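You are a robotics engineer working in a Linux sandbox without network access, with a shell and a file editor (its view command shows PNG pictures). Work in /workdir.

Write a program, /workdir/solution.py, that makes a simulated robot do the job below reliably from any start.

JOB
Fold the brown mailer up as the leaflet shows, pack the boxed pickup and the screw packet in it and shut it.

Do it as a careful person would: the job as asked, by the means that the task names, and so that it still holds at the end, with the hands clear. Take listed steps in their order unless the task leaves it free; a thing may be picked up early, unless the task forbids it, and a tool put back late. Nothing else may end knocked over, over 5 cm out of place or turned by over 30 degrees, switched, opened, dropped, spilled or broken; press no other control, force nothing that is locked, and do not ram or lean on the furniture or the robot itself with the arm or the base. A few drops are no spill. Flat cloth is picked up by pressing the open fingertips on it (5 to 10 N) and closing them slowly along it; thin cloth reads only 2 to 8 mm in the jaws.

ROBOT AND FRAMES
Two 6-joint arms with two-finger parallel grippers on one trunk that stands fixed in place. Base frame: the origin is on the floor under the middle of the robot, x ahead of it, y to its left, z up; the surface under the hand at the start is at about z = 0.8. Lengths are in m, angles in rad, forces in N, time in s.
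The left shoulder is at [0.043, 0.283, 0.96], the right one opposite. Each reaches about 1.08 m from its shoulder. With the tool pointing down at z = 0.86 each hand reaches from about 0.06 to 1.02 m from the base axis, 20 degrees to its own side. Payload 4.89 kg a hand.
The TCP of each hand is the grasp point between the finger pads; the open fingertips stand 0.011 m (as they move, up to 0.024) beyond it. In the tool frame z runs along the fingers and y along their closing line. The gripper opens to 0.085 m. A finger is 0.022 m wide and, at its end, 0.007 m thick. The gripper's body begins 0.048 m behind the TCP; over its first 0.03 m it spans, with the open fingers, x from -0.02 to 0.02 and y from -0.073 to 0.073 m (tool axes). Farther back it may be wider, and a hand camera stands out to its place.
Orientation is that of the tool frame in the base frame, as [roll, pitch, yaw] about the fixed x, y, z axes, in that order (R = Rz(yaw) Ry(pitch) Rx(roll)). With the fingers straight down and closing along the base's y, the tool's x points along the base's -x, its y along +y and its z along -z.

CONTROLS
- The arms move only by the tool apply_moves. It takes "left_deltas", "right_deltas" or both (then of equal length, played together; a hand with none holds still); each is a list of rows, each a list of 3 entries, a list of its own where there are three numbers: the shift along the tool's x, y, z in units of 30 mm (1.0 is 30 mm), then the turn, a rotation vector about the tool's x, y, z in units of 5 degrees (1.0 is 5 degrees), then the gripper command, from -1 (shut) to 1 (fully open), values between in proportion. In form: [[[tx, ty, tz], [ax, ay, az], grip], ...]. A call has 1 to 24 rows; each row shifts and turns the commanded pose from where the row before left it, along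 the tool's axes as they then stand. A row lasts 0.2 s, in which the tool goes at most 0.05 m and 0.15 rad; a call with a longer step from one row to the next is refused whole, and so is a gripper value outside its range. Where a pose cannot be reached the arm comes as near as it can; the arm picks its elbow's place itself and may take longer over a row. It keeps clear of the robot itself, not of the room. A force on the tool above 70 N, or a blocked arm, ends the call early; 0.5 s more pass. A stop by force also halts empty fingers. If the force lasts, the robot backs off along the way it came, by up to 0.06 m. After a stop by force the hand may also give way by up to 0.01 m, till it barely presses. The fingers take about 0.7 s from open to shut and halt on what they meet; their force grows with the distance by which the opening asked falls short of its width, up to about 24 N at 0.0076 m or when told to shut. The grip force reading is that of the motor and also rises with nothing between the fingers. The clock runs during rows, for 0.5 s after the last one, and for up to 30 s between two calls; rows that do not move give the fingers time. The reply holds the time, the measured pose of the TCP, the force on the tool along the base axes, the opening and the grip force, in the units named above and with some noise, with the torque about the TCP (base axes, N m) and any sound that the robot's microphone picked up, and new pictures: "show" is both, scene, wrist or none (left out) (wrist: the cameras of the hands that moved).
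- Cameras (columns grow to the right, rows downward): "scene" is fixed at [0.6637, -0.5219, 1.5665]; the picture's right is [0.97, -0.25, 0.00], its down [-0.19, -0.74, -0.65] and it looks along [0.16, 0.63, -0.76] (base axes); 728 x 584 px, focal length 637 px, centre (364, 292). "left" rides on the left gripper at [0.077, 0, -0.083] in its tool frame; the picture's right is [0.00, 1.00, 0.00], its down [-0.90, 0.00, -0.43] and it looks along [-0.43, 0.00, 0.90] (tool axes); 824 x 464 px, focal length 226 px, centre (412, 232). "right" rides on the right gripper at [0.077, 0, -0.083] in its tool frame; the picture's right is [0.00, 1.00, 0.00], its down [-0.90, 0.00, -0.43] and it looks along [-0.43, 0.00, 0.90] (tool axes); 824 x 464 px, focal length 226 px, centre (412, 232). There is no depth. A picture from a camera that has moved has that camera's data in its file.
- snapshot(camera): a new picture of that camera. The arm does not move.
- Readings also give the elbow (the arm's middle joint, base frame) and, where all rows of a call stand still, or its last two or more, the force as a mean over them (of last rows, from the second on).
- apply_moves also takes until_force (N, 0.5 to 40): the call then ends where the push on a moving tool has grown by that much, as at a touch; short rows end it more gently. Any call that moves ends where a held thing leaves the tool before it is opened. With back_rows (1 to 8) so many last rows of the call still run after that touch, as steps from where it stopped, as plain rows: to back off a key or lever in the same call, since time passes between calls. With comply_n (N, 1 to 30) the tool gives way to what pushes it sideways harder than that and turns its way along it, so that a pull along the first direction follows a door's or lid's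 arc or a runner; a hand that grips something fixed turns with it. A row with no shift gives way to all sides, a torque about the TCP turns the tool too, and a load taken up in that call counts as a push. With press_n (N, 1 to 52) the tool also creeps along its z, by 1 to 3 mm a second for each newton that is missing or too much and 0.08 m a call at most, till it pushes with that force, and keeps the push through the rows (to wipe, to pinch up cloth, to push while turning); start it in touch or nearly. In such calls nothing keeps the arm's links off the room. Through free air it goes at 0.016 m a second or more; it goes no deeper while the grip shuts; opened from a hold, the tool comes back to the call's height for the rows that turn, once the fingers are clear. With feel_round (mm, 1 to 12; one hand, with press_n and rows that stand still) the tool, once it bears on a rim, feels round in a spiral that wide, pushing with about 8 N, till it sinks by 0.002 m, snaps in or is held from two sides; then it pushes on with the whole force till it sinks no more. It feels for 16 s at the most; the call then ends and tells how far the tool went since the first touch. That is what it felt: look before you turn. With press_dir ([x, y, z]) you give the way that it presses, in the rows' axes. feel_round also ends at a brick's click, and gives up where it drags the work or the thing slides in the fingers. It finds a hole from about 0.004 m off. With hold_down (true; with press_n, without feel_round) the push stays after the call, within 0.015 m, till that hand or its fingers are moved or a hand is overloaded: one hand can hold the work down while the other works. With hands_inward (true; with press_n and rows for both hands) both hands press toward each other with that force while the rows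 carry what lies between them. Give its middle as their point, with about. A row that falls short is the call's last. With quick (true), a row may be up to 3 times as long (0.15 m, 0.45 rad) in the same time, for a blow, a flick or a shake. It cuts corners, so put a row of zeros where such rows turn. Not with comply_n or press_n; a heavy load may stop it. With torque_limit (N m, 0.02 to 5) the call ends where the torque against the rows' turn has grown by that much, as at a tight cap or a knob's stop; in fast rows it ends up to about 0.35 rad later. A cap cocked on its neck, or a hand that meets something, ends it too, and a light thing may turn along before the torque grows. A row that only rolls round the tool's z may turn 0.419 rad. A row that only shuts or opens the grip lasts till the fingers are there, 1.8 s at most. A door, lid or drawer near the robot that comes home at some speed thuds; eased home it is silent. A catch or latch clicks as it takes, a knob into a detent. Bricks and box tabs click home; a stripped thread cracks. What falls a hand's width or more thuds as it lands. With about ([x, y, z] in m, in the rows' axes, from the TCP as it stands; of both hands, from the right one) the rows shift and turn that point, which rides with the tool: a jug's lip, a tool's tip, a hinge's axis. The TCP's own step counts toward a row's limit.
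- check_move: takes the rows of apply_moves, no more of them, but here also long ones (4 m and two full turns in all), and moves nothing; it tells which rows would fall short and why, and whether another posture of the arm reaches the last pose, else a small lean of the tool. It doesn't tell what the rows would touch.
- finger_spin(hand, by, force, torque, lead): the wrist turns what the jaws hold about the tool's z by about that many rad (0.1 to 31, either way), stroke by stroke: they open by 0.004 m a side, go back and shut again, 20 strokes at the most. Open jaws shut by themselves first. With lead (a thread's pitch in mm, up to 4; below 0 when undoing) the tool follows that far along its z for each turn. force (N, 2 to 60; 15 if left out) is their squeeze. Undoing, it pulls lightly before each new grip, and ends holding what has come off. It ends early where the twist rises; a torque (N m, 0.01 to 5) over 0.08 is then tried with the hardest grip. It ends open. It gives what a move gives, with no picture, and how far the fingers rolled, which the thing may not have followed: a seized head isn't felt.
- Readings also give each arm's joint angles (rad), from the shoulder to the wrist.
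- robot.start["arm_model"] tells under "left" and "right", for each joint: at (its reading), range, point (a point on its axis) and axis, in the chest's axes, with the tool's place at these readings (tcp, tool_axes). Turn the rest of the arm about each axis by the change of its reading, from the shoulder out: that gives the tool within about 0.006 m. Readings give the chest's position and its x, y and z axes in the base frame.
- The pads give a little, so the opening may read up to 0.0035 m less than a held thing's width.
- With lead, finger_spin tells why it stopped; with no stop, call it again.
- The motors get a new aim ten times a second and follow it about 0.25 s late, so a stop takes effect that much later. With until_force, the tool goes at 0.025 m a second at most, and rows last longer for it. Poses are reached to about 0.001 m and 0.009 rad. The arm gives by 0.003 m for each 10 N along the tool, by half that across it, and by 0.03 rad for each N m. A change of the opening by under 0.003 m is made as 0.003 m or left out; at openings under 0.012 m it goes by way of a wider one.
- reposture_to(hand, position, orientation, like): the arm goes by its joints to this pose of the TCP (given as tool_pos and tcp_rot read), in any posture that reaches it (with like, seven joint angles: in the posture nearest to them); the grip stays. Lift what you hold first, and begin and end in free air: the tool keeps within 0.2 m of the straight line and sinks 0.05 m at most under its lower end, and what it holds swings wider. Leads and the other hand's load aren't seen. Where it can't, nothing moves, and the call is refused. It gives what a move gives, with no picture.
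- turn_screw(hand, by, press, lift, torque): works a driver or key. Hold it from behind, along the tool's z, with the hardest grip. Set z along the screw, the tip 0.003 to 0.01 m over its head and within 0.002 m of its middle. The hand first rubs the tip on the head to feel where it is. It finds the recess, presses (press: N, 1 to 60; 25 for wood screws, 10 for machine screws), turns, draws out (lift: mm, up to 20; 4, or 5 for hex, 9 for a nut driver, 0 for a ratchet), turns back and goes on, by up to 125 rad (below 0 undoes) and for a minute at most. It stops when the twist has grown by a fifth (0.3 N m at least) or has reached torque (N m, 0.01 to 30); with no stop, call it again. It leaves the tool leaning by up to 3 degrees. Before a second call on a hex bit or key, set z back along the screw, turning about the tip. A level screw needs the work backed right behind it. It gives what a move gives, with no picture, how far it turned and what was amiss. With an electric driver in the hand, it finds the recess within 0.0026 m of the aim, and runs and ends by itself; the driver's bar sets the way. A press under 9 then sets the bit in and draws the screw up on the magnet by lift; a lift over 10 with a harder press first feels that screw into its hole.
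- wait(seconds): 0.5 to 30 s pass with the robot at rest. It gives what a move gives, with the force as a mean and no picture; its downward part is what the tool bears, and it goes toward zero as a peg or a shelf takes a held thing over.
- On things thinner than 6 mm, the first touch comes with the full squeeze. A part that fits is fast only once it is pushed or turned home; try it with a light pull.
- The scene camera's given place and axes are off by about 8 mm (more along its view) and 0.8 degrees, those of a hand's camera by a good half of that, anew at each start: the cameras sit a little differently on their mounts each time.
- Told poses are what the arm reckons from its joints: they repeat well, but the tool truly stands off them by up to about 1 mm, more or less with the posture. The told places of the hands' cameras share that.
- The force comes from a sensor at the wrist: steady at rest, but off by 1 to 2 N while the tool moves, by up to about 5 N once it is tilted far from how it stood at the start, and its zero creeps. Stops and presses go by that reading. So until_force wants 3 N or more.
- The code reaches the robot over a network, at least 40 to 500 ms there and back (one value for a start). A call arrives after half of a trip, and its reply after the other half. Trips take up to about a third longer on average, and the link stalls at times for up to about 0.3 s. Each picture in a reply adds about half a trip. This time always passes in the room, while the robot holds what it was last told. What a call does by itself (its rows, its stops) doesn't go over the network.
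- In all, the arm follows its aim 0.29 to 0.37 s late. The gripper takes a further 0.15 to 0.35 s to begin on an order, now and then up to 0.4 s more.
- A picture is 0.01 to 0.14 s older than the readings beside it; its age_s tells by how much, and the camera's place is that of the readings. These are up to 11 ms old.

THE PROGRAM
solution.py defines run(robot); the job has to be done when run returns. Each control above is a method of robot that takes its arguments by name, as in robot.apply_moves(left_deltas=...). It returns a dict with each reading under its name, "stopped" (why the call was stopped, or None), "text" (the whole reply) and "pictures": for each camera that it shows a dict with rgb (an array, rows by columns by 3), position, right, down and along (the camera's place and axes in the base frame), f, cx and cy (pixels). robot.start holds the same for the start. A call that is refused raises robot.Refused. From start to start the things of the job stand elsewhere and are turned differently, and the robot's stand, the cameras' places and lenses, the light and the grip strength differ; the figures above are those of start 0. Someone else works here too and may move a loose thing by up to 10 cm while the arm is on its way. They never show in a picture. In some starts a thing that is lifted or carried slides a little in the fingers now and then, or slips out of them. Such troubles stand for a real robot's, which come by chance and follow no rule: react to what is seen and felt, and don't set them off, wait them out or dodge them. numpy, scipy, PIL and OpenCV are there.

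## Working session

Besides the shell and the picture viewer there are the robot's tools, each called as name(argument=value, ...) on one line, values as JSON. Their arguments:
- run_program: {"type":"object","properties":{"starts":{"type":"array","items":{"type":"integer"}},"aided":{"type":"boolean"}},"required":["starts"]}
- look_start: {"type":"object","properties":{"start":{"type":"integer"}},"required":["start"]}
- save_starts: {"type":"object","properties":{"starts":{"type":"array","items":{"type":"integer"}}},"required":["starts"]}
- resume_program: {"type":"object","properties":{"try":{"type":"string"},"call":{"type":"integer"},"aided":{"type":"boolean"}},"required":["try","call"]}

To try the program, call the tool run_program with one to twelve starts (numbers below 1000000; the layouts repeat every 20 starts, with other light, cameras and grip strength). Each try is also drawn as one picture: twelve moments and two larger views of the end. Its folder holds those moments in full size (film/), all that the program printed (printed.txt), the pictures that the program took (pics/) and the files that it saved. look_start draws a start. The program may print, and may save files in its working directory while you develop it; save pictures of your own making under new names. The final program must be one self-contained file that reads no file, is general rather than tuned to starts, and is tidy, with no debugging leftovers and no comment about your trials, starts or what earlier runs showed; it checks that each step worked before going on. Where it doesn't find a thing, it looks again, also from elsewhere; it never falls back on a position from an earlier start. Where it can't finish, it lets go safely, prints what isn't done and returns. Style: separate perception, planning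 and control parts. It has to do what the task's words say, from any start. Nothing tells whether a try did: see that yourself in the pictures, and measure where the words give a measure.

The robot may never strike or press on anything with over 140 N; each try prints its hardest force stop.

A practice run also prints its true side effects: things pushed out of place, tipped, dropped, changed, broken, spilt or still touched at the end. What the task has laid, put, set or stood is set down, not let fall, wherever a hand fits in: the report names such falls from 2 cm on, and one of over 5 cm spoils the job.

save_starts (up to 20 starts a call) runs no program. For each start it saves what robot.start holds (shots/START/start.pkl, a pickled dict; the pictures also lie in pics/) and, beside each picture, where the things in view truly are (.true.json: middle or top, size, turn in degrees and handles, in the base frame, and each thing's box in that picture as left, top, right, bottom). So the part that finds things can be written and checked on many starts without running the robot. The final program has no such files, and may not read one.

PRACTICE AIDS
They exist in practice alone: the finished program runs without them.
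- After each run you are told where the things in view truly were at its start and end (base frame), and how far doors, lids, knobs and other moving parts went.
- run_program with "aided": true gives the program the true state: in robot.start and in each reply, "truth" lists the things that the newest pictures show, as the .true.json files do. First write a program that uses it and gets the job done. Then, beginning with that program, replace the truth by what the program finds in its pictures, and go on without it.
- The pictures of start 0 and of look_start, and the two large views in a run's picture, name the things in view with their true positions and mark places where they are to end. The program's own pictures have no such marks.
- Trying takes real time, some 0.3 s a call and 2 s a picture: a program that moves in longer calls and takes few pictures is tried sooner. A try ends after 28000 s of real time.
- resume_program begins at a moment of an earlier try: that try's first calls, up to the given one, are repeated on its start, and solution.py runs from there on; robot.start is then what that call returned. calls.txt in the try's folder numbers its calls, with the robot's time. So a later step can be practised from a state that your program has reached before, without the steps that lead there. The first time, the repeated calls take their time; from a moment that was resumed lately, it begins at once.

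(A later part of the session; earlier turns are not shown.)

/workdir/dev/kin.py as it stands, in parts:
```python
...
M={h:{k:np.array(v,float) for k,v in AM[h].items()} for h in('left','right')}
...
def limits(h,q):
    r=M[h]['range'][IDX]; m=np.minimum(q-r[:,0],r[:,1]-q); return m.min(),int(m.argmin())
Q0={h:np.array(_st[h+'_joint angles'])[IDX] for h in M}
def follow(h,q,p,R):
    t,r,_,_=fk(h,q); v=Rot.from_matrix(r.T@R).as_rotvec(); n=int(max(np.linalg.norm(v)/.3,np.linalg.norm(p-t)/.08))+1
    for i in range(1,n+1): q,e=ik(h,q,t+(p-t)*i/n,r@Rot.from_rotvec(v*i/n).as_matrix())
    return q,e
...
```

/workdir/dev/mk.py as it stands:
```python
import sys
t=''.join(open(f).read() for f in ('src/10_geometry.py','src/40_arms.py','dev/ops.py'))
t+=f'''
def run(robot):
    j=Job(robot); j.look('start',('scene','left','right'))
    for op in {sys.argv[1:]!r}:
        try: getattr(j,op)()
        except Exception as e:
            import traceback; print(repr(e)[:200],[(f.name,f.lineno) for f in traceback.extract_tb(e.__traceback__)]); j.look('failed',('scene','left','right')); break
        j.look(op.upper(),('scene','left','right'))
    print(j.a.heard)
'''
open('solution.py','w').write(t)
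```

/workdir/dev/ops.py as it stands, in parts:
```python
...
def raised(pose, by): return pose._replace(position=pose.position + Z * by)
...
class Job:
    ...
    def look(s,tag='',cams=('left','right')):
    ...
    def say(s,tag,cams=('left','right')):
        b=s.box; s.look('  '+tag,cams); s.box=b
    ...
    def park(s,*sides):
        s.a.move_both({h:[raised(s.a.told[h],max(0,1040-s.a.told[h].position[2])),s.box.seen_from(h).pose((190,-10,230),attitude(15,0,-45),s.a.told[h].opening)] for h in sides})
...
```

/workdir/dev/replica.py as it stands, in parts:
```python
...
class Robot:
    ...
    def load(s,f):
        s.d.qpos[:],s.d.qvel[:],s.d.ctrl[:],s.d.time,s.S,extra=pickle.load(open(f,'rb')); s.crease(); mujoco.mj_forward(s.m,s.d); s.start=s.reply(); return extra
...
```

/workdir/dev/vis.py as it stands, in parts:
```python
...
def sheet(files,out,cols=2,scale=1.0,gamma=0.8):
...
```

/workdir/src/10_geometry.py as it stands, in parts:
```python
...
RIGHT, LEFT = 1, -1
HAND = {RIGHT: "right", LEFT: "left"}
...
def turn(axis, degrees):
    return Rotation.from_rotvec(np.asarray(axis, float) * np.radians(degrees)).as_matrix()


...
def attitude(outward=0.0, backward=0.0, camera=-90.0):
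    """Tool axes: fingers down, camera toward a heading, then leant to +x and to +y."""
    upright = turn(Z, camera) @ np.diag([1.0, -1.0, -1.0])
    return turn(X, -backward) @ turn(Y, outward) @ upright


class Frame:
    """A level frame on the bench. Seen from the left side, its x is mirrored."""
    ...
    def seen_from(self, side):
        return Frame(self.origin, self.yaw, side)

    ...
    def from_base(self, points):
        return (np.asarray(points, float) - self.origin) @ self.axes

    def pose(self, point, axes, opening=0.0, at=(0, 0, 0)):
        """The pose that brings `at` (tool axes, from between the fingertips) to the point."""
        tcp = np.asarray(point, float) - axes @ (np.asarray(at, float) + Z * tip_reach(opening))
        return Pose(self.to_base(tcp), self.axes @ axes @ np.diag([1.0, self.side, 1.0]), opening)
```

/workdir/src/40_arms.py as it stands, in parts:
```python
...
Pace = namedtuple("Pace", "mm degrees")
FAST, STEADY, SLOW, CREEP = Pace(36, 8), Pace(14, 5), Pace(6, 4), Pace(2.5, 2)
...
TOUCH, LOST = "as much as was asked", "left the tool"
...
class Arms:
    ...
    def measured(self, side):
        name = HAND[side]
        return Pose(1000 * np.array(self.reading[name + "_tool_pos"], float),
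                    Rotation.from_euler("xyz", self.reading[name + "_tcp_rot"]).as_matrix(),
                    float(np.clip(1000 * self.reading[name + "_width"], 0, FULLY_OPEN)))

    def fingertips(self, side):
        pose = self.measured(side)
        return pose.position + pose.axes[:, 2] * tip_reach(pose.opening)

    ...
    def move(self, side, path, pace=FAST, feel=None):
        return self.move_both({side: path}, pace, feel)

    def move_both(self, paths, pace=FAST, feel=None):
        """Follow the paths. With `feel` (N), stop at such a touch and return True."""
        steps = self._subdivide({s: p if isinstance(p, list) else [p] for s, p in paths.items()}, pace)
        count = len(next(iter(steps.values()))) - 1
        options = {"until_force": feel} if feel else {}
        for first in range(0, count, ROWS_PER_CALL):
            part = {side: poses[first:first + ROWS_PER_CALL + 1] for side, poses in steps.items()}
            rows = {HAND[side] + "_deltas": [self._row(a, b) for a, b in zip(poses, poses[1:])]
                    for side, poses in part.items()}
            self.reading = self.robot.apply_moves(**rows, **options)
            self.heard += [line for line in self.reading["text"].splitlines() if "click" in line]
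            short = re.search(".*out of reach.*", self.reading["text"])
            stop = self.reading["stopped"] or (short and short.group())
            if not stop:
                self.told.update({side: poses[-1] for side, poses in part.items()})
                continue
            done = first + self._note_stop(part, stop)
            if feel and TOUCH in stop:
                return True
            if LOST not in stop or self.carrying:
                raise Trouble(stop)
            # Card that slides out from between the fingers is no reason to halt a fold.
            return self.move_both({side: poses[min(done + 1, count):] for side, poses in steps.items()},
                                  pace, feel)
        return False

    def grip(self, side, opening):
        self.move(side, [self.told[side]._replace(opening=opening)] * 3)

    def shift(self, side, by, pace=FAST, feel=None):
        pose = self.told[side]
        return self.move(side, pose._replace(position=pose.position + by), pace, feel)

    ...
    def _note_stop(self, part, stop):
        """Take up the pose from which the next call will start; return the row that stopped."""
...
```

```bash
cd /workdir && cat dev/kin.py dev/reach.py; ls runs/032_start13 runs/032_start13/film; ls runs/032_start13/pics | tail -5; tail -30 runs/032_start13/printed.txt
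```

```text
import numpy as np,pickle
from scipy.spatial.transform import Rotation as Rot
_st,_told,AM,_out=pickle.load(open('/workdir/runs/017_start13/checks.pkl','rb'))
IDX=[0,1,3,4,5,6]
M={h:{k:np.array(v,float) for k,v in AM[h].items()} for h in('left','right')}
def rod(a,t):
    K=np.array([[0,-a[2],a[1]],[a[2],0,-a[0]],[-a[1],a[0],0]]); return np.eye(3)+np.sin(t)*K+(1-np.cos(t))*K@K
def fk(h,q):
    m=M[h]; R=np.eye(3); t=np.array([0,0,.96]); P=[];A=[]
    for i,k in enumerate(IDX):
        a=m['axis'][k]/np.linalg.norm(m['axis'][k]); p=m['point'][k]; P.append(R@p+t); A.append(R@a); r=rod(a,q[i]-m['at'][k]); t=t+R@(p-r@p); R=R@r
    return R@m['tcp']+t,R@m['tool_axes'].T,np.array(P),np.array(A)
def ik(h,q,p,R):
    q=q.copy()
    for _ in range(12):
        t,r,P,A=fk(h,q); e=np.r_[p-t,Rot.from_matrix(R@r.T).as_rotvec()]
        if abs(e).max()<2e-4: break
        J=np.r_[np.cross(A,t-P).T,A.T]; q+=np.clip(np.linalg.solve(J.T@J+1e-5*np.eye(6),J.T@e),-.3,.3)
    return q,abs(e).max()
def caps(h,q):
    t,R,P,A=fk(h,q); n=(P[1]-P[0]); n/=np.linalg.norm(n); z=np.array([0,0,1.]); up=P[2]+.131*n; w=(P[5]-P[4])/.1; x,y,tz=R.T
    return {'base':(P[0]-.1*z,P[0]+.02*z,.06),'sh':(P[1]-.1*n,P[1]+.02*n,.06),'upper':(P[1],P[1]+(up-P[1])*.94,.05),'elbow':(P[2]+.02*n,P[2]+.14*n,.055),'fore':(P[2],P[3],.038),
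      'w1':(P[3]-.02*n,P[3]+.12*n,.04),'w2':(P[4]-.01*w,P[4]+.11*w,.04),'w3':(P[5]-.02*tz,t-.11*tz,.04),'knuckle':(t-.068*tz-.055*y,t-.068*tz+.055*y,.018),'fingers':(t-.06*tz,t,.018),'cam':(t+.083*x-.096*tz,t-.05*x-.11*tz,.022)}
def sd(a,b):
    u=a[1]-a[0];v=b[1]-b[0];w=a[0]-b[0];A=u@u;B=u@v;C=v@v;D=u@w;E=v@w;n=A*C-B*B
    s=np.clip((B*E-C*D)/n,0,1) if n>1e-12 else 0; t=np.clip((B*s+E)/C,0,1); s=np.clip((B*t-D)/A,0,1)
    return np.linalg.norm(w+s*u-t*v)-a[2]-b[2]
FAR=['w1','w2','w3','knuckle','fingers','cam']
def body(h,q):
    c=caps(h,q); D={(a,b):sd(c[a],c[b]) for a in FAR for b in('base','sh','upper')}; D.update({(a,'fore'):sd(c[a],c['fore']) for a in FAR[3:]})
    for a in FAR:
        D[a,'plate']=min(np.linalg.norm(np.maximum([p[0]-.16,p[2]-.797],0)) for p in c[a][:2])-c[a][2]
        D[a,'pole']=sd(c[a],(np.array([-.05,0,.8]),np.array([-.05,0,1.6]),.02))
    k=min(D,key=D.get); return D[k],k
def other(ql,qr):
    a=caps('left',ql);b=caps('right',qr); D={(i,j):sd(a[i],b[j]) for i in FAR+['fore','elbow'] for j in FAR+['fore','elbow']}; k=min(D,key=D.get); return D[k],k
def limits(h,q):
    r=M[h]['range'][IDX]; m=np.minimum(q-r[:,0],r[:,1]-q); return m.min(),int(m.argmin())
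Q0={h:np.array(_st[h+'_joint angles'])[IDX] for h in M}
def follow(h,q,p,R):
    t,r,_,_=fk(h,q); v=Rot.from_matrix(r.T@R).as_rotvec(); n=int(max(np.linalg.norm(v)/.3,np.linalg.norm(p-t)/.08))+1
    for i in range(1,n+1): q,e=ik(h,q,t+(p-t)*i/n,r@Rot.from_rotvec(v*i/n).as_matrix())
    return q,e
if __name__=='__main__':
    H={1:'right',-1:'left'}; rows={1:[],2:[]}
    for P,t in _out:
        Q={H[s]:follow(H[s],Q0[H[s]],p[0]/1e3,p[1])[0] for s,p in P.items()}
        d=body(*list(Q.items())[0]) if len(P)==1 else other(Q['left'],Q['right']); rows[len(P)].append((round(d[0]*1e3),'short' in t,d[1]))
    for k,r in rows.items():
        r.sort(); print('ok lowest',[(a,c) for a,b,c in r if not b][:9]); print('bad highest',[(a,c) for a,b,c in r if b][-16:])
import sys,pickle,numpy as np; sys.path.insert(0,'dev')
from kin import *
for op in sys.argv[1:]:
    o,yaw,log=pickle.load(open(f'st/{op}.log','rb')); log=log[::3]; line=[]; oth=(9,)
    for x in (.30,.36,.42,.48,.55,.62):
        w=(9,)
        for a in(-14,14):
            T=rod([0,0,1],np.radians(a-90-yaw)); Q=dict(Q0); last={}
            for i,(B,_) in enumerate(log):
                for h in Q:
                    if h in last and np.allclose(last[h],B[h][0]): continue
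                    last[h]=B[h][0]; Q[h],e=follow(h,Q[h],T@(B[h][0]-o/1e3)+[x,0,.8],T@B[h][1]); d,k=body(h,Q[h]); l,j=limits(h,Q[h])
                    if l<.1: d,k=l/10-.01,('joint',str(j))
                    if e>.003: d,k=-.099,('reach',)
                    if i>4: w=min(w,(d,h[0],a,i*3,'-'.join(k)))
                if x==.48: d,k=other(Q['left'],Q['right']); oth=min(oth,(d,i*3,k))
        line.append(f"{x}:"+('ok' if w[0]>.045 else f"{w[0]*1e3:.0f}({w[1]}{w[2]:+d} #{w[3]} {w[4]})"))
    print(op,len(log)*3,*line,'| other %.0f'%(oth[0]*1e3),oth[1:])
runs/032_start13:
calls.txt
film
film.png
pics
printed.txt
solution.py

runs/032_start13/film:
00_419s.png
01_419s.png
02_445s.png
03_445s.png
04_469s.png
05_494s.png
06_523s.png
07_539s.png
08_568s.png
09_568s.png
10_568s.png
11_568s.png
367_scene.png
368_left.json
368_left.png
369_right.json
369_right.png
start #3 ([531, -30, 801], -92, 0) bw=66 fw=82 L[ 0 -1  1]w25 e0 R[1 0 1]w0 e0
  held #9 ([534, -32, 801], -91, 0) bw=78 fw=81 L[-1  0  2]w3 e1 R[1 0 0]w0 e0
  r1 #14 ([534, -32, 802], -90, 0) bw=78 fw=81 row=57 L[-1  0  2]w3 e1 R[ 1 -1  0]w70 e1
  r2 #17 ([533, -31, 802], -91, 0) bw=78 riw=8 row=90 rwt=9 L[-1  0  3]w3 e1 R[ 3 -1  0]w70 e0
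  level #21 ([532, -31, 801], -92, 0) bw=88 riw=10 row=90 rwt=77 L[-1  0  6]w3 e3 R[1 0 1]w70 e1
  low #24 ([533, -32, 801], -91, 0) bw=88 fw=81 riw=64 row=89 rwt=89 L[-1  0  6]w3 e3 R[0 0 2]w44 e2
near 89.8 74.3 105.1 tab 80.8 2.57 [ 3 -1 -1] w10.1
   > 27 heard: click
   > 27 stopped in row 11 (right hand): the held thing left the tool; the commanded pose is now the measured one
slid 89.8 81.0 99.1 tab 81.4 1.79 [ 4 -1  3] w10.1
  open #32 ([534, -31, 802], -91, 0) bw=88 fw=88 riw=98 row=90 rwt=81 L[0 0 0]w3 e3 R[ 1 -1  0]w25 e0
SIDER #39 ([534, -31, 801], -91, 0) riw=98 row=90 rwt=81 L[ 0 -1  1]w25 e3 R[1 0 2]w25 e1
  held #44 ([533, -31, 811], -91, 11) bw=88 fw=89 riw=98 row=90 rwt=81 L[ 0 -1  1]w25 e3 R[1 0 1]w3 e1
  lifted #47 ([534, -31, 833], -91, 8) bw=88 fw=89 riw=98 row=90 rwt=81 L[ 0 -1  1]w25 e3 R[0 0 1]w3 e1
  down #52 ([534, -31, 803], -91, 1) bw=88 fw=89 liw=6 low=14 lwt=7 riw=98 row=90 rwt=81 L[0 2 1]w0 e3 R[ 2 -1  1]w3 e1
  up #56 ([534, -31, 803], -91, 1) fw=89 liw=6 low=90 lwt=7 riw=98 row=90 rwt=81 L[-1  1  0]w0 e2 R[1 0 0]w3 e1
  r1 #63 ([534, -31, 803], -91, 1) bw=88 fw=89 low=56 riw=98 row=90 rwt=81 L[-1  0  0]w70 e3 R[1 0 0]w3 e1
  r2 #66 ([534, -32, 803], -91, 1) bw=88 fw=89 liw=7 low=90 lwt=8 riw=98 row=90 rwt=81 L[-1  1 -1]w70 e3 R[1 0 1]w3 e0
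  level #69 ([534, -31, 802], -91, 0) fw=88 liw=13 low=90 lwt=73 riw=98 row=90 rwt=81 L[1 0 2]w71 e3 R[ 0  0 -2]w3 e1
  low #72 ([534, -31, 802], -91, 0) fw=88 liw=55 low=90 lwt=99 riw=98 row=90 rwt=81 L[0 0 2]w45 e4 R[ 0 -1  0]w3 e1
near 89.9 70.6 109.5 tab 81.7 2.97 [ 0  0 -4] w9.1
   > 75 heard: click
slid 89.8 80.5 99.9 tab 81.7 1.85 [ 0  0 11] w9.6
  open #79 ([535, -31, 803], -91, 1) fw=89 liw=99 low=90 lwt=80 riw=98 row=90 rwt=81 L[-1  0  0]w25 e4 R[1 0 0]w3 e1
SIDEL #86 ([534, -31, 801], -91, 0) fw=89 liw=99 low=90 lwt=80 riw=98 row=90 rwt=81 L[-1  0  0]w25 e4 R[0 0 1]w25 e0
  half #95 ([535, -31, 802], -91, 0) bw=86 fw=89 liw=99 l=-16 riw=98 row=90 rwt=81 tf=-4 L[ 1 -1  1]w0 e4 R[1 1 2]w3 e1
  bent #98 ([534, -31, 802], -91, 0) bw=87 fw=89 liw=99 l=-60 riw=98 row=90 rwt=81 tf=-5 L[0 0 1]w0 e5 R[0 1 1]w3 e1
  free #101 ([534, -31, 802], -91, 0) bw=89 fw=89 liw=99 l=-30 riw=98 row=90 rwt=81 L[-1  0  0]w0 e4 R[0 0 1]w3 e0
BEND #107 ([534, -31, 801], -91, 0) fw=89 liw=99 low=90 lwt=81 l=-30 riw=98 row=90 rwt=81 L[0 1 0]w0 e5 R[1 0 1]w25 e0
['heard: click']
```

View /workdir/runs/032_start13/film.png

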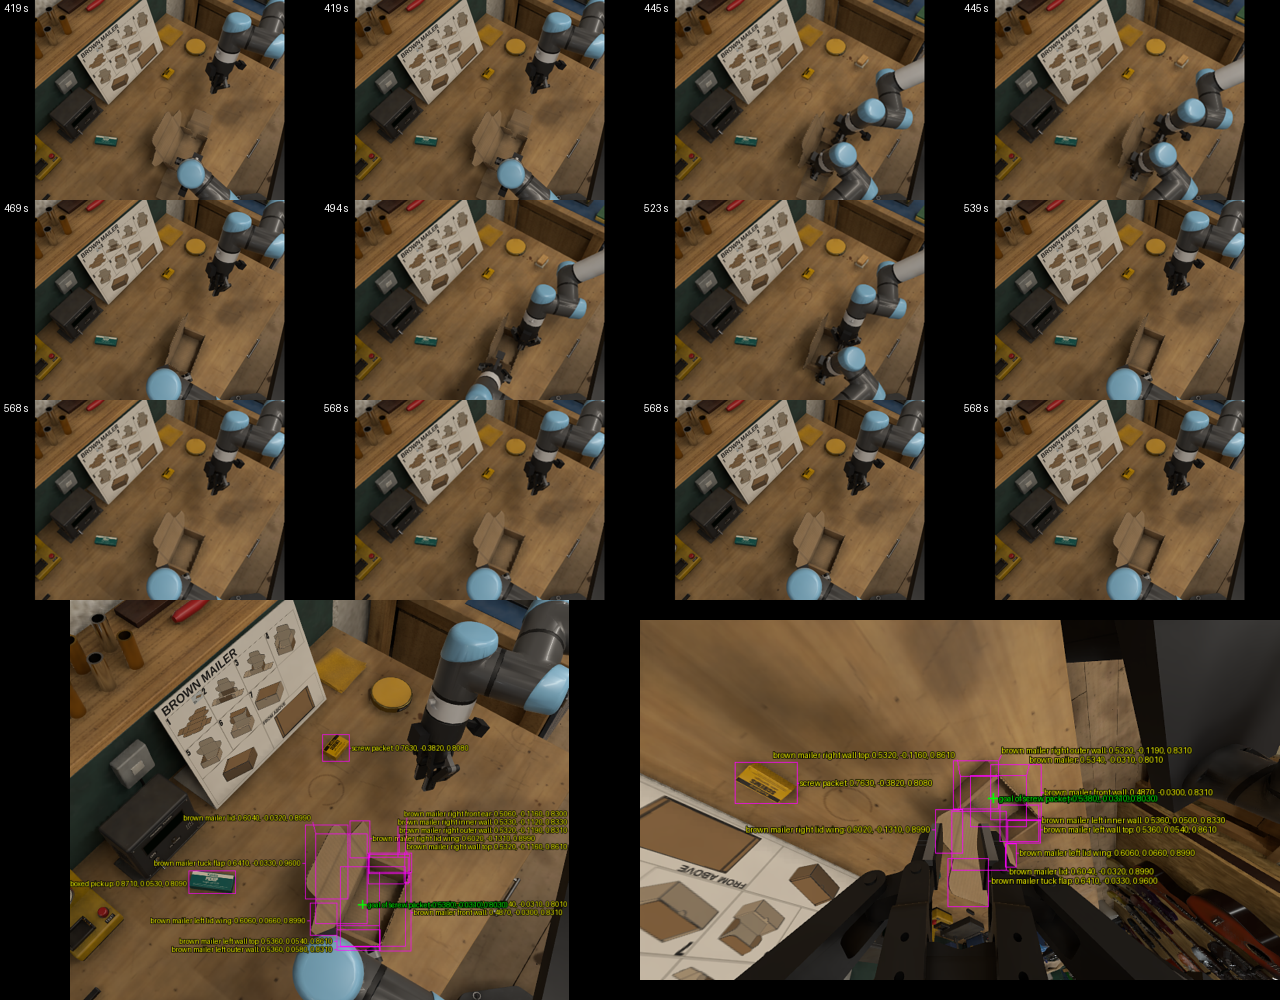

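View /workdir/start0/pics/000_scene.png

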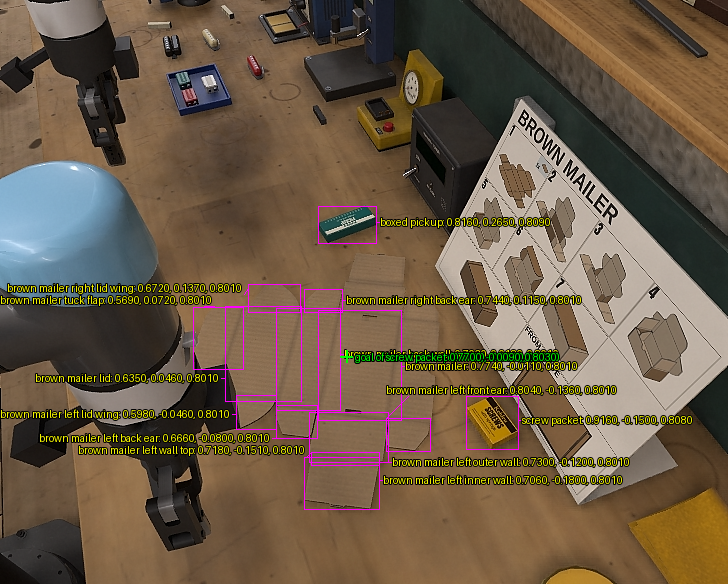

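```bash
cd /workdir && python3 - <<'E'
s=open('src/40_arms.py').read()
s=s.replace('''            done = first + self._note_stop(part, stop)
            if feel and TOUCH in stop:
                return True
''','''            idle = {side: [self.told[side]] for side in HAND if side not in steps}
            done = first + self._note_stop(part, stop)
            if feel and TOUCH in stop:
                return True
''')
s=s.replace('''            return self.move_both({side: poses[min(done + 1, count):] for side, poses in steps.items()},
                                  pace, feel)
''','''            rest = {side: poses[min(done + 1, count):] for side, poses in steps.items()}
            return self.move_both({**idle, **rest}, pace, feel)
''')
s=s.replace('''        row = re.search(r"row (\\d+)", stop)
''','''        row = re.search(r"row (\\d+)", stop)
        if self.reading["stopped"] and TOUCH not in stop:
            self.told = {side: self.measured(side)._replace(opening=self.told[side].opening) for side in HAND}
''')
open('src/40_arms.py','w').write(s)
E
cat >> dev/ops.py <<'E'
    def sync(s):
        s.a.told={h:s.a.measured(h) for h in HAND}
    def item(s,name,tag,cams=('left','right')):
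        s.say(tag,cams); t=s.new.get(name)
        if t: print('     ',name,np.round(s.box.from_base(np.array(t['centre'])*1000),1),round(t['yaw']-s.box.yaw),t['tilt'])
    def fetch(s,side,name,width,height,floor,off=0,dip=0):
        a=s.a; t=s.T[name]; yaw=(t['yaw']-90)%180+90; f=Frame([t['centre'][0]*1000,t['centre'][1]*1000,800],yaw)
        p=f.pose((off,0,6),attitude(0,0,0),width)
        a.move(side,[raised(p,200)._replace(opening=width+26),raised(p,50)._replace(opening=width+26)]); a.move(side,p._replace(opening=width+26),STEADY); a.grip(side,width-9); s.item(name,'gripped')
        a.carrying=True; a.shift(side,Z*30,STEADY); a.shift(side,Z*190)
        cam=0 if abs((yaw-s.box.yaw+180)%360-180)<90 else 180
        q=s.box.pose((0,0,floor+6),attitude(0,0,cam),width,at=(-off,0,0))._replace(opening=width-9)
        a.move(side,[raised(q,220-floor),raised(q,70-floor)]); s.item(name,'over'); a.move(side,raised(q,max(35-floor,12)),STEADY)
        print(a.move(side,raised(q,-4),CREEP,feel=3.5),s.box.from_base(a.fingertips(side))); s.item(name,'touch'); a.carrying=False
        a.shift(side,Z*1.5); a.grip(side,width+5); s.item(name,'let go'); a.shift(side,Z*60,STEADY); s.park(side); s.item(name,'left')
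    def pack1(s): s.fetch(LEFT,'boxed pickup',36,18,3)
    def pack2(s): s.fetch(RIGHT,'screw packet',40,16,21)
E
python3 dev/mk.py pack1 pack2; python3 -c "
import json;print([t for t in json.load(open('shots/13/pics/000_scene.true.json')) if 'pick' in t['name'] or 'screw' in t['name'] or t['name']=='brown mailer'])" 2>&1 | cut -c1-1500; ls shots/13 shots/13/pics
```

```text
Traceback (most recent call last):
  File "<string>", line 2, in <module>
    import json;print([t for t in json.load(open('shots/13/pics/000_scene.true.json')) if 'pick' in t['name'] or 'screw' in t['name'] or t['name']=='brown mailer'])
                                                                                                    ~^^^^^^^^
TypeError: string indices must be integers, not 'str'
shots/13:
pics
start.pkl

shots/13/pics:
000_left.json
000_left.png
000_left.true.json
000_right.json
000_right.png
000_right.true.json
000_scene.json
000_scene.png
000_scene.true.json
```

resume_program(try="032_start13", call=318, aided=true)

```text
start 13: the program ran to its end; ended at 571 s after 7 calls; force stops 0; side effects: none; picture: runs/033_start13/film.png
truly, at the start (base frame, m): brown mailer middle [0.629, -0.102, 0.801], turned -83.0 degrees; boxed pickup middle [0.871, 0.053, 0.809], turned -164.0 degrees; brown mailer inside top [0.633, -0.101, 0.803], turned -83.0 degrees; screw packet middle [0.763, -0.382, 0.808], turned -101.0 degrees; brown mailer right front ear middle [0.567, -0.215, 0.801], turned to -0.0 degrees (shut 90.0, open 0.0); brown mailer right inner wall middle [0.65, -0.283, 0.801], turned to -0.0 degrees (shut 90.0, open 0.0); brown mailer right wall top middle [0.647, -0.252, 0.801], turned to -0.0 degrees (shut 90.0, open 0.0); brown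 mailer right outer wall middle [0.643, -0.219, 0.801], turned to -0.0 degrees (shut 90.0, open 0.0); brown mailer front wall middle [0.554, -0.11, 0.801], turned to -0.0 degrees (shut 90.0, open 0.0); brown mailer right back ear middle [0.715, -0.197, 0.801], turned to 0.0 degrees (shut 90.0, open 0.0); felt polishing block middle [0.539, -0.557, 0.818], turned -104.0 degrees; brown mailer back wall middle [0.705, -0.093, 0.801], turned to -0.0 degrees (shut 90.0, open 0.0); brown mailer right lid wing middle [0.79, -0.182, 0.801], turned to 0.0 degrees (shut 90.0, open 0.0); brown mailer left front ear middle [0.543, -0.006, 0.801], turned to -0.0 degrees (shut 90.0, open 0.0); brown mailer left outer wall middle [0.616, 0.015, 0.801], turned to -0.0 degrees (shut 90.0, open 0.0); brown mailer lid middle [0.779, -0.084, 0.801], turned to -0.0 degrees (shut 90.0, open 0.0)
truly, at the end (base frame, m): brown mailer middle [0.534, -0.031, 0.801], turned -91.0 degrees; boxed pickup middle [0.871, 0.053, 0.809], turned -164.0 degrees; brown mailer inside top [0.538, -0.031, 0.803], turned -91.0 degrees; screw packet middle [0.763, -0.382, 0.808], turned -101.0 degrees; brown mailer right lid wing middle [0.602, -0.131, 0.899], turned to 0.0 degrees (shut 90.0, open 0.0); bench tuner switch middle [0.976, 0.071, 0.845], turned to -0.0 degrees (shut 0.0, open 50.0); brown mailer right wall top middle [0.532, -0.116, 0.861], turned to 80.8 degrees (shut 90.0, open 0.0); brown mailer tuck flap middle [0.641, -0.033, 0.96], turned to -1.5 degrees (shut 90.0, open 0.0); brown mailer right outer wall middle [0.532, -0.119, 0.831], turned to 89.6 degrees (shut 90.0, open 0.0); brown mailer right inner wall middle [0.533, -0.112, 0.833], turned to 98.4 degrees (shut 90.0, open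 0.0); brown mailer right front ear middle [0.506, -0.116, 0.83], turned to 89.4 degrees (shut 90.0, open 0.0); brown mailer lid middle [0.604, -0.032, 0.899], turned to -29.6 degrees (shut 90.0, open 0.0); brown mailer left lid wing middle [0.606, 0.066, 0.899], turned to 0.2 degrees (shut 90.0, open 0.0); brown mailer front wall middle [0.487, -0.03, 0.831], turned to 89.2 degrees (shut 90.0, open 0.0); battery tester test button middle [1.034, 0.209, 0.842], slid to -0.0 (shut 0.0, open 0.004); brown mailer back wall middle [0.581, -0.032, 0.831], turned to 89.1 degrees (shut 90.0, open 0.0)
truly, parts that move: brown mailer right front ear turns from 90 (shut) to 0 (open) degrees: -0 at the start, -0 to 96.7 on the way, 89.4 at the end; brown mailer right inner wall turns from 90 (shut) to 0 (open) degrees: -0 at the start, -0 to 105.1 on the way, 98.4 at the end; brown mailer right wall top turns from 90 (shut) to 0 (open) degrees: -0 at the start, -0 to 88.7 on the way, 80.8 at the end; brown mailer right outer wall turns from 90 (shut) to 0 (open) degrees: -0 at the start, -0 to 91.3 on the way, 89.6 at the end; brown mailer front wall turns from 90 (shut) to 0 (open) degrees: -0 at the start, -0 to 89.7 on the way, 89.2 at the end; brown mailer right back ear turns from 90 (shut) to 0 (open) degrees: 0 at the start, 0 to 95.3 on the way, 89.4 at the end; brown mailer back wall turns from 90 (shut) to 0 (open) degrees: -0 at the start, -0 to 89.4 on the way, 89.1 at the end; brown mailer right lid wing turns from 90 (shut) to 0 (open) degrees: 0 at the start, 0 to 0 on the way, 0 at the end
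start #3 ([534, -31, 801], -91, 0) fw=89 liw=99 low=90 lwt=81 l=-30 riw=98 row=90 rwt=81 L[0 1 0]w0 e0 R[1 0 1]w25 e0
   > 4 left hand out of reach, approached as far as the arm can: row 11 (row 11: joint 3 at its end (1 is at the shoulder); short by 0.02 m and 0.052 rad)
Trouble('left hand out of reach, approached as far as the arm can: row 11 (row 11: joint 3 at its end (1 is at the shoulder); short by 0.02 m and 0.052 rad)') [('run', 387), ('pack1', 381), ('fetch', 374), ('move', 102), ('move_both', 125)]
failed #7 ([534, -31, 801], -91, 0) bw=89 fw=89 l=-30 riw=98 row=90 rwt=81 L[-1  0  0]w63 e0 R[0 0 1]w25 e0
[]
```

```bash
cd /workdir && python3 - <<'E'
import json,numpy as np,sys
sys.path.insert(0,'dev')
d=json.load(open('shots/13/pics/000_scene.true.json')); print(d.keys()); 
k=[k for k in d if isinstance(d[k],list)][0]
print([t for t in d[k] if 'pick' in t['name'] or 'inside' in t['name']])
for s in range(20):
    T={}
    for c in('scene','left','right'):
        T.update({t['name']:t for t in json.load(open(f'shots/{s}/pics/000_{c}.true.json'))[k]})
    o=[]
    for n in('boxed pickup','screw packet'):
        if n in T:
            c=np.array(T[n]['centre'][:2]); o.append((np.round(c*1000).astype(int).tolist(),round(T[n]['yaw']),[round(1000*np.linalg.norm(c-[.043,y])) for y in(.283,-.283)]))
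        else: o.append(None)
    print(s,o)
from kin import *
for z in(.82,.86,.9,.95,1.0,1.05,1.1):
    q=Q0['left']; r=.6
    while 1:
        q,e=follow('left',q,np.array([.043+r,.283,z]),np.diag([-1.,1,-1]))
        if e>.001 or limits('left',q)[0]<0: break
        r+=.005
    print(z,round(r,3),end='; ')
print(M['left']['range'])
E
```

```text
dict_keys(['time_s', 'things'])
[{'name': 'boxed pickup', 'centre': [0.871, 0.053, 0.809], 'size': [0.092, 0.036, 0.018], 'yaw': -164.0, 'tilt': 0, 'foot_top_z': [0.8, 0.818], 'box': [173, 395, 241, 428]}, {'name': 'brown mailer inside', 'top': [0.633, -0.101, 0.803], 'size': [0.132, 0.066], 'yaw': -83.0}]
0 [([816, 265], -167, [773, 948]), ([916, -150], -76, [974, 883])]
1 [([756, 212], -14, [717, 868]), ([739, -241], -107, [871, 697])]
2 [([753, 353], 160, [713, 953]), ([842, -78], -49, [877, 825])]
3 [([890, 149], -111, [858, 951]), ([770, -169], -98, [856, 736])]
4 [([732, 208], -95, [693, 846]), ([804, -221], -77, [913, 764])]
5 [([915, 114], -78, [888, 958]), ([909, -337], -118, [1065, 868])]
6 [([765, 174], 21, [730, 854]), ([759, -332], -82, [944, 718])]
7 [([795, 160], -70, [762, 873]), ([792, -219], -60, [902, 752])]
8 [([813, 120], -96, [787, 869]), ([787, -290], -101, [939, 744])]
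9 [([930, 350], -107, [890, 1090]), ([912, -91], -66, [946, 890])]
10 [([870, 163], -62, [836, 940]), ([917, -174], -69, [986, 881])]
11 [([839, 120], -176, [813, 892]), ([773, -323], -74, [949, 731])]
12 [([875, 375], -68, [837, 1061]), ([955, -70], -82, [978, 937])]
13 [([871, 53], -164, [859, 894]), ([763, -382], -101, [980, 727])]
14 [([873, 305], -80, [830, 1017]), ([941, -126], -82, [987, 912])]
15 [([697, 432], -85, [671, 969]), ([788, 24], -70, [789, 806])]
16 [([795, 111], -97, [771, 849]), ([807, -280], -63, [949, 764])]
17 [([919, 31], -121, [912, 931]), ([815, -421], -91, [1045, 784])]
18 [([782, 360], 4, [743, 980]), ([902, -37], -63, [917, 894])]
19 [([949, 162], -63, [914, 1009]), ([838, -270], -100, [968, 795])]
0.82 0.93; 0.86 0.925; 0.9 0.915; 0.95 0.9; 1.0 0.885; 1.05 0.865; 1.1 0.84; [[-2.96706  2.96706]
 [-1.65806  1.95477]
 [ 0.       0.     ]
 [ 0.03491  2.86234]
 [-1.15192  4.76475]
 [-2.96706  2.96706]
 [-3.05433  3.05433]]
```

```bash
cd /workdir && python3 - <<'E'
s=open('dev/ops.py').read()
s=s[:s.index('    def fetch(')]+'''    def fetch(s,side,name,size,floor):
        a=s.a; t=s.T[name]; c=np.array(t['centre'])*1000; radial=np.degrees(np.arctan2(c[1]+side*283,c[0]-43))
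        k=min((k for k in range(4) if size[1-k%2]<65),key=lambda k:np.cos(np.radians(t['yaw']+90*k-radial))); width=size[1-k%2]
        f=Frame([c[0],c[1],800],t['yaw']+90*k); O=attitude(-15*np.cos(np.radians(f.yaw-radial)),0,0); w=min(85,width+26)
        p=f.pose((0,0,8),O,width); home=-turn(Z,radial)@X; off=lambda p,h,b:p._replace(position=p.position+h*Z+b*home)
        a.move(side,[off(p,190,40)._replace(opening=w),raised(p,40)._replace(opening=w)]); a.move(side,p._replace(opening=w),STEADY); a.grip(side,width-9); s.item(name,'gripped')
        a.carrying=True; a.shift(side,Z*45,STEADY)
        cam=-90 if k%2 else 0
        g=s.box.seen_from(side); O=turn(Z,cam)@O; at=lambda x,y,z:g.pose((x,y,z+8),O,width)._replace(opening=width-9)
        a.move(side,[at(240,200,50),at(220,0,50),at(160,0,78),at(0,0,78)]); s.item(name,'over'); a.move(side,at(0,0,36),STEADY)
        print(a.move(side,at(0,0,floor-4),CREEP,feel=3.5),s.box.from_base(a.fingertips(side))); s.item(name,'touch'); a.carrying=False
        a.shift(side,Z*1.5); a.grip(side,width+4); s.item(name,'let go'); a.shift(side,Z*60,STEADY); s.park(side); s.item(name,'left')
    def pack1(s): s.fetch(LEFT,'boxed pickup',(92,36,18),3)
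    def pack2(s): s.fetch(RIGHT,'screw packet',(60,40,16),21)
'''
open('dev/ops.py','w').write(s)
E
python3 dev/mk.py pack1 pack2
```

```text
(no output)
```

resume_program(try="032_start13", call=318, aided=true)

```text
start 13: the program ran to its end; ended at 580 s after 13 calls; force stops 0; side effects: none; picture: runs/034_start13/film.png
truly, at the start (base frame, m): brown mailer middle [0.629, -0.102, 0.801], turned -83.0 degrees; boxed pickup middle [0.871, 0.053, 0.809], turned -164.0 degrees; brown mailer inside top [0.633, -0.101, 0.803], turned -83.0 degrees; screw packet middle [0.763, -0.382, 0.808], turned -101.0 degrees; brown mailer right front ear middle [0.567, -0.215, 0.801], turned to -0.0 degrees (shut 90.0, open 0.0); brown mailer right inner wall middle [0.65, -0.283, 0.801], turned to -0.0 degrees (shut 90.0, open 0.0); brown mailer right wall top middle [0.647, -0.252, 0.801], turned to -0.0 degrees (shut 90.0, open 0.0); brown mailer right outer wall middle [0.643, -0.219, 0.801], turned to -0.0 degrees (shut 90.0, open 0.0); brown mailer front wall middle [0.554, -0.11, 0.801], turned to -0.0 degrees (shut 90.0, open 0.0); brown mailer right back ear middle [0.715, -0.197, 0.801], turned to 0.0 degrees (shut 90.0, open 0.0); felt polishing block middle [0.539, -0.557, 0.818], turned -104.0 degrees; brown mailer back wall middle [0.705, -0.093, 0.801], turned to -0.0 degrees (shut 90.0, open 0.0); brown mailer right lid wing middle [0.79, -0.182, 0.801], turned to 0.0 degrees (shut 90.0, open 0.0); brown mailer left front ear middle [0.543, -0.006, 0.801], turned to -0.0 degrees (shut 90.0, open 0.0); brown mailer left outer wall middle [0.616, 0.015, 0.801], turned to -0.0 degrees (shut 90.0, open 0.0); brown mailer lid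 middle [0.779, -0.084, 0.801], turned to -0.0 degrees (shut 90.0, open 0.0)
truly, at the end (base frame, m): brown mailer middle [0.534, -0.031, 0.801], turned -91.0 degrees; boxed pickup middle [0.849, 0.078, 0.809], turned 176.0 degrees; brown mailer inside top [0.538, -0.031, 0.803], turned -91.0 degrees; screw packet middle [0.763, -0.382, 0.808], turned -101.0 degrees; bench tuner switch middle [0.976, 0.071, 0.845], turned to -0.0 degrees (shut 0.0, open 50.0); brown mailer right lid wing middle [0.602, -0.131, 0.899], turned to 0.0 degrees (shut 90.0, open 0.0); brown mailer left lid wing middle [0.606, 0.066, 0.899], turned to 0.2 degrees (shut 90.0, open 0.0); brown mailer right wall top middle [0.532, -0.116, 0.861], turned to 80.8 degrees (shut 90.0, open 0.0); battery tester test button middle [1.034, 0.209, 0.842], slid to -0.0 (shut 0.0, open 0.004); brown mailer tuck flap middle [0.641, -0.033, 0.96], turned to -1.5 degrees (shut 90.0, open 0.0); brown mailer right outer wall middle [0.532, -0.119, 0.831], turned to 89.6 degrees (shut 90.0, open 0.0); brown mailer right inner wall middle [0.533, -0.112, 0.833], turned to 98.4 degrees (shut 90.0, open 0.0); brown mailer right front ear middle [0.506, -0.116, 0.83], turned to 89.4 degrees (shut 90.0, open 0.0); brown mailer lid middle [0.604, -0.032, 0.899], turned to -29.6 degrees (shut 90.0, open 0.0); brown mailer back wall middle [0.581, -0.032, 0.831], turned to 89.1 degrees (shut 90.0, open 0.0); brown mailer left wall top middle [0.536, 0.054, 0.861], turned to 80.6 degrees (shut 90.0, open 0.0)
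truly, parts that move: brown mailer right front ear turns from 90 (shut) to 0 (open) degrees: -0 at the start, -0 to 89.4 on the way, 89.4 at the end; brown mailer right inner wall turns from 90 (shut) to 0 (open) degrees: -0 at the start, -0 to 98.4 on the way, 98.4 at the end; brown mailer right wall top turns from 90 (shut) to 0 (open) degrees: -0 at the start, -0 to 80.8 on the way, 80.8 at the end; brown mailer right outer wall turns from 90 (shut) to 0 (open) degrees: -0 at the start, -0 to 89.6 on the way, 89.6 at the end; brown mailer front wall turns from 90 (shut) to 0 (open) degrees: -0 at the start, -0 to 89.2 on the way, 89.2 at the end; brown mailer right back ear turns from 90 (shut) to 0 (open) degrees: 0 at the start, 0 to 0 on the way, 0 at the end; brown mailer back wall turns from 90 (shut) to 0 (open) degrees: -0 at the start, -0 to 89.1 on the way, 89.1 at the end; brown mailer right lid wing turns from 90 (shut) to 0 (open) degrees: 0 at the start, 0 to 0 on the way, 0 at the end
start #3 ([534, -31, 801], -91, 0) fw=89 liw=99 low=90 lwt=81 l=-30 riw=98 row=90 rwt=81 L[0 1 0]w0 e0 R[1 0 1]w25 e0
  gripped #8 ([534, -31, 801], -91, 0) bw=89 l=-30 riw=98 row=90 rwt=81 L[-1  1  0]w36 e1 R[1 0 1]w25 e0
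      boxed pickup [-89.9 335.5   9. ] -73 0
   > 10 stopped in row 5 (left hand): the held thing left the tool; the commanded pose is now the measured one
Trouble('stopped in row 5 (left hand): the held thing left the tool; the commanded pose is now the measured one') [('run', 389), ('pack1', 383), ('fetch', 380), ('move', 102), ('move_both', 125)]
failed #13 ([534, -31, 801], -91, 0) bw=89 lwt=81 l=-30 riw=98 row=90 rwt=81 L[-1  0  0]w25 e0 R[0 0 0]w25 e0
[]
```

```bash
cd /workdir && tail -14 runs/034_start13/calls.txt | cut -c1-260; ls runs/034_start13/pics | tail -16 | grep png; python3 -c "
import sys; sys.path.insert(0,'dev'); from vis import *
F=sorted(glob.glob('runs/034_start13/pics/*left.png'))[-2:]; sheet(F,'view/a.jpg',2,0.9)"
```

```text
318 567.8 s snapshot
319 567.9 s snapshot
320 568.0 s snapshot
321 568.1 s snapshot
322 571.7 s apply_moves
323 573.0 s apply_moves
324 575.6 s apply_moves
325 575.6 s snapshot
326 575.7 s snapshot
327 577.3 s apply_moves
328 579.2 s apply_moves
329 579.3 s snapshot
330 579.4 s snapshot
331 579.5 s snapshot
373_scene.png
374_left.png
375_right.png
379_left.png
380_right.png
383_scene.png
384_left.png
385_right.png
```

View /workdir/view/a.jpg

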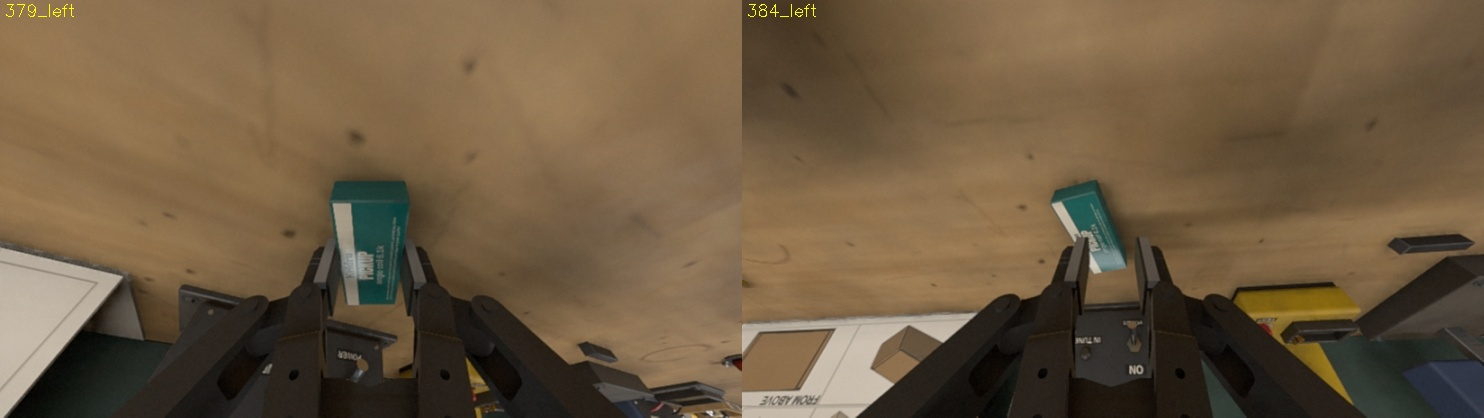

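```bash
cd /workdir && python3 - <<'E'
s=open('dev/ops.py').read()
s=s.replace("p=f.pose((0,0,8),O,width)","p=f.pose((0,0,6),O,width)").replace("g.pose((x,y,z+8),O,width)","g.pose((x,y,z+6),O,width)").replace("at(160,0,78),at(0,0,78)])","at(160,0,78),at(0,0,78)],Pace(20,6))")
s=s[:s.index('    def pack1(')]+'''    def pack(s,side,*k):
        for i in range(3):
            try: return s.fetch(side,*k)
            except Trouble as e:
                if LOST not in str(e): raise
                s.a.carrying=False; s.look('lost')
    def pack1(s): s.pack(LEFT,'boxed pickup',(92,36,18),3)
    def pack2(s): s.pack(RIGHT,'screw packet',(60,40,16),21)
'''
open('dev/ops.py','w').write(s)
E
python3 dev/mk.py pack1 pack2
```

```text
(no output)
```

resume_program(try="032_start13", call=318, aided=true)

```text
start 13: the program ran to its end; ended at 628 s after 53 calls; force stops 0; side effects: none; picture: runs/035_start13/film.png
truly, at the start (base frame, m): brown mailer middle [0.629, -0.102, 0.801], turned -83.0 degrees; boxed pickup middle [0.871, 0.053, 0.809], turned -164.0 degrees; brown mailer inside top [0.633, -0.101, 0.803], turned -83.0 degrees; screw packet middle [0.763, -0.382, 0.808], turned -101.0 degrees; brown mailer right front ear middle [0.567, -0.215, 0.801], turned to -0.0 degrees (shut 90.0, open 0.0); brown mailer right inner wall middle [0.65, -0.283, 0.801], turned to -0.0 degrees (shut 90.0, open 0.0); brown mailer right wall top middle [0.647, -0.252, 0.801], turned to -0.0 degrees (shut 90.0, open 0.0); brown mailer right outer wall middle [0.643, -0.219, 0.801], turned to -0.0 degrees (shut 90.0, open 0.0); brown mailer front wall middle [0.554, -0.11, 0.801], turned to -0.0 degrees (shut 90.0, open 0.0); brown mailer right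 back ear middle [0.715, -0.197, 0.801], turned to 0.0 degrees (shut 90.0, open 0.0); felt polishing block middle [0.539, -0.557, 0.818], turned -104.0 degrees; brown mailer back wall middle [0.705, -0.093, 0.801], turned to -0.0 degrees (shut 90.0, open 0.0); brown mailer right lid wing middle [0.79, -0.182, 0.801], turned to 0.0 degrees (shut 90.0, open 0.0); brown mailer left front ear middle [0.543, -0.006, 0.801], turned to -0.0 degrees (shut 90.0, open 0.0); brown mailer left outer wall middle [0.616, 0.015, 0.801], turned to -0.0 degrees (shut 90.0, open 0.0); brown mailer lid middle [0.779, -0.084, 0.801], turned to -0.0 degrees (shut 90.0, open 0.0)
truly, at the end (base frame, m): brown mailer middle [0.536, -0.031, 0.801], turned -91.0 degrees; boxed pickup middle [0.534, -0.033, 0.812], turned 89.0 degrees; brown mailer inside top [0.54, -0.031, 0.803], turned -91.0 degrees; screw packet middle [0.536, -0.031, 0.829], turned -91.0 degrees; brown mailer right lid wing middle [0.603, -0.131, 0.899], turned to 0.0 degrees (shut 90.0, open 0.0); brown mailer left lid wing middle [0.608, 0.066, 0.899], turned to 0.2 degrees (shut 90.0, open 0.0); brown mailer right wall top middle [0.534, -0.116, 0.861], turned to 80.8 degrees (shut 90.0, open 0.0); brown mailer left wall top middle [0.538, 0.054, 0.861], turned to 80.6 degrees (shut 90.0, open 0.0); brown mailer right outer wall middle [0.534, -0.119, 0.831], turned to 89.6 degrees (shut 90.0, open 0.0); brown mailer right inner wall middle [0.534, -0.112, 0.833], turned to 98.4 degrees (shut 90.0, open 0.0); brown mailer tuck flap middle [0.642, -0.034, 0.96], turned to -1.5 degrees (shut 90.0, open 0.0); brown mailer left outer wall middle [0.538, 0.058, 0.831], turned to 89.6 degrees (shut 90.0, open 0.0); brown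 mailer left inner wall middle [0.538, 0.051, 0.833], turned to 98.6 degrees (shut 90.0, open 0.0); brown mailer lid middle [0.606, -0.033, 0.899], turned to -29.3 degrees (shut 90.0, open 0.0); brown mailer front wall middle [0.489, -0.03, 0.831], turned to 89.4 degrees (shut 90.0, open 0.0); brown mailer back wall middle [0.583, -0.032, 0.831], turned to 89.0 degrees (shut 90.0, open 0.0)
truly, parts that move: brown mailer right front ear turns from 90 (shut) to 0 (open) degrees: -0 at the start, -0 to 89.4 on the way, 89.4 at the end; brown mailer right inner wall turns from 90 (shut) to 0 (open) degrees: -0 at the start, -0 to 98.4 on the way, 98.4 at the end; brown mailer right wall top turns from 90 (shut) to 0 (open) degrees: -0 at the start, -0 to 80.8 on the way, 80.8 at the end; brown mailer right outer wall turns from 90 (shut) to 0 (open) degrees: -0 at the start, -0 to 89.6 on the way, 89.6 at the end; brown mailer front wall turns from 90 (shut) to 0 (open) degrees: -0 at the start, -0 to 89.4 on the way, 89.4 at the end; brown mailer right back ear turns from 90 (shut) to 0 (open) degrees: 0 at the start, 0 to 0 on the way, 0 at the end; brown mailer back wall turns from 90 (shut) to 0 (open) degrees: -0 at the start, -0 to 89.1 on the way, 89 at the end; brown mailer right lid wing turns from 90 (shut) to 0 (open) degrees: 0 at the start, 0 to 0 on the way, 0 at the end
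start #3 ([534, -31, 801], -91, 0) fw=89 liw=99 low=90 lwt=81 l=-30 riw=98 row=90 rwt=81 L[0 1 0]w0 e0 R[1 0 1]w25 e0
  gripped #8 ([534, -31, 801], -91, 0) bw=89 l=-30 riw=98 row=90 rwt=81 L[-1  1  1]w36 e1 R[0 0 1]w25 e0
      boxed pickup [-89.9 335.5   9. ] -73 0
  over #13 ([534, -31, 801], -91, 0) bw=89 fw=89 liw=99 low=90 lwt=81 l=-30 riw=98 row=90 rwt=81 L[0 0 0]w36 e1 R[1 0 1]w25 e0
      boxed pickup [ 1. -1. 88.] 180 1
   > 15 stopped in row 12 (left hand): the force on the tool changed by as much as was asked; the commanded pose now lies on the row's line, as far along as the tool got
True [ 1.28791036 -0.397912   19.1411221 ]
  touch #17 ([535, -31, 801], -91, 0) bw=89 fw=89 liw=99 low=90 lwt=81 l=-29 riw=98 row=90 rwt=81 L[-1  0  1]w36 e1 R[1 0 1]w25 e0
      boxed pickup [ 2.  0. 23.] 180 1
  let go #21 ([536, -31, 801], -91, 0) bw=89 fw=89 liw=99 low=90 lwt=81 l=-29 riw=98 row=90 rwt=81 L[-1 -1  1]w40 e1 R[1 0 1]w25 e0
      boxed pickup [ 2.  0. 12.] 180 0
  left #25 ([536, -31, 801], -91, 0) fw=89 liw=99 low=90 lwt=81 l=-29 riw=98 row=90 rwt=81 L[0 0 1]w40 e1 R[1 0 1]w25 e1
      boxed pickup [ 2.  0. 12.] 180 0
PACK1 #28 ([536, -31, 801], -91, 0) fw=89 liw=99 low=90 lwt=81 l=-29 riw=98 row=90 rwt=81 L[0 0 1]w40 e1 R[1 0 1]w25 e1
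  gripped #33 ([536, -31, 801], -91, 0) bw=89 fw=89 liw=99 low=90 lwt=81 l=-29 L[0 0 0]w40 e1 R[1 0 0]w57 e1
      screw packet [347.  233.1   8. ] -10 0
  over #38 ([536, -31, 801], -91, 0) bw=89 fw=89 liw=99 low=90 lwt=81 l=-29 riw=98 row=90 rwt=81 L[0 0 1]w40 e1 R[ 1 -1  0]w57 e1
      screw packet [ 0.  0. 86.] -1 0
   > 40 stopped in row 8 (right hand): the force on the tool changed by as much as was asked; the commanded pose now lies on the row's line, as far along as the tool got
True [-0.1148148  -0.22152869 26.89946598]
  touch #42 ([536, -31, 801], -91, 0) bw=89 fw=89 liw=99 low=90 lwt=81 l=-29 riw=98 row=90 rwt=81 L[0 0 0]w40 e1 R[1 0 1]w57 e0
      screw packet [ 0.  0. 29.] -1 0
  let go #46 ([536, -31, 801], -91, 0) bw=89 fw=89 liw=99 low=90 lwt=81 l=-29 riw=98 row=90 rwt=81 L[-1  0  1]w40 e1 R[ 1 -1  0]w64 e1
      screw packet [ 0.  0. 29.] 0 0
  left #50 ([536, -31, 801], -91, 0) fw=89 liw=99 low=90 lwt=81 l=-29 riw=98 row=90 rwt=81 L[0 0 1]w40 e1 R[0 0 1]w64 e1
      screw packet [ 0.  0. 29.] 0 0
PACK2 #53 ([536, -31, 801], -91, 0) bw=89 fw=89 liw=99 low=90 lwt=81 l=-29 riw=98 row=90 rwt=81 L[0 0 1]w40 e1 R[0 0 1]w64 e1
[]
```

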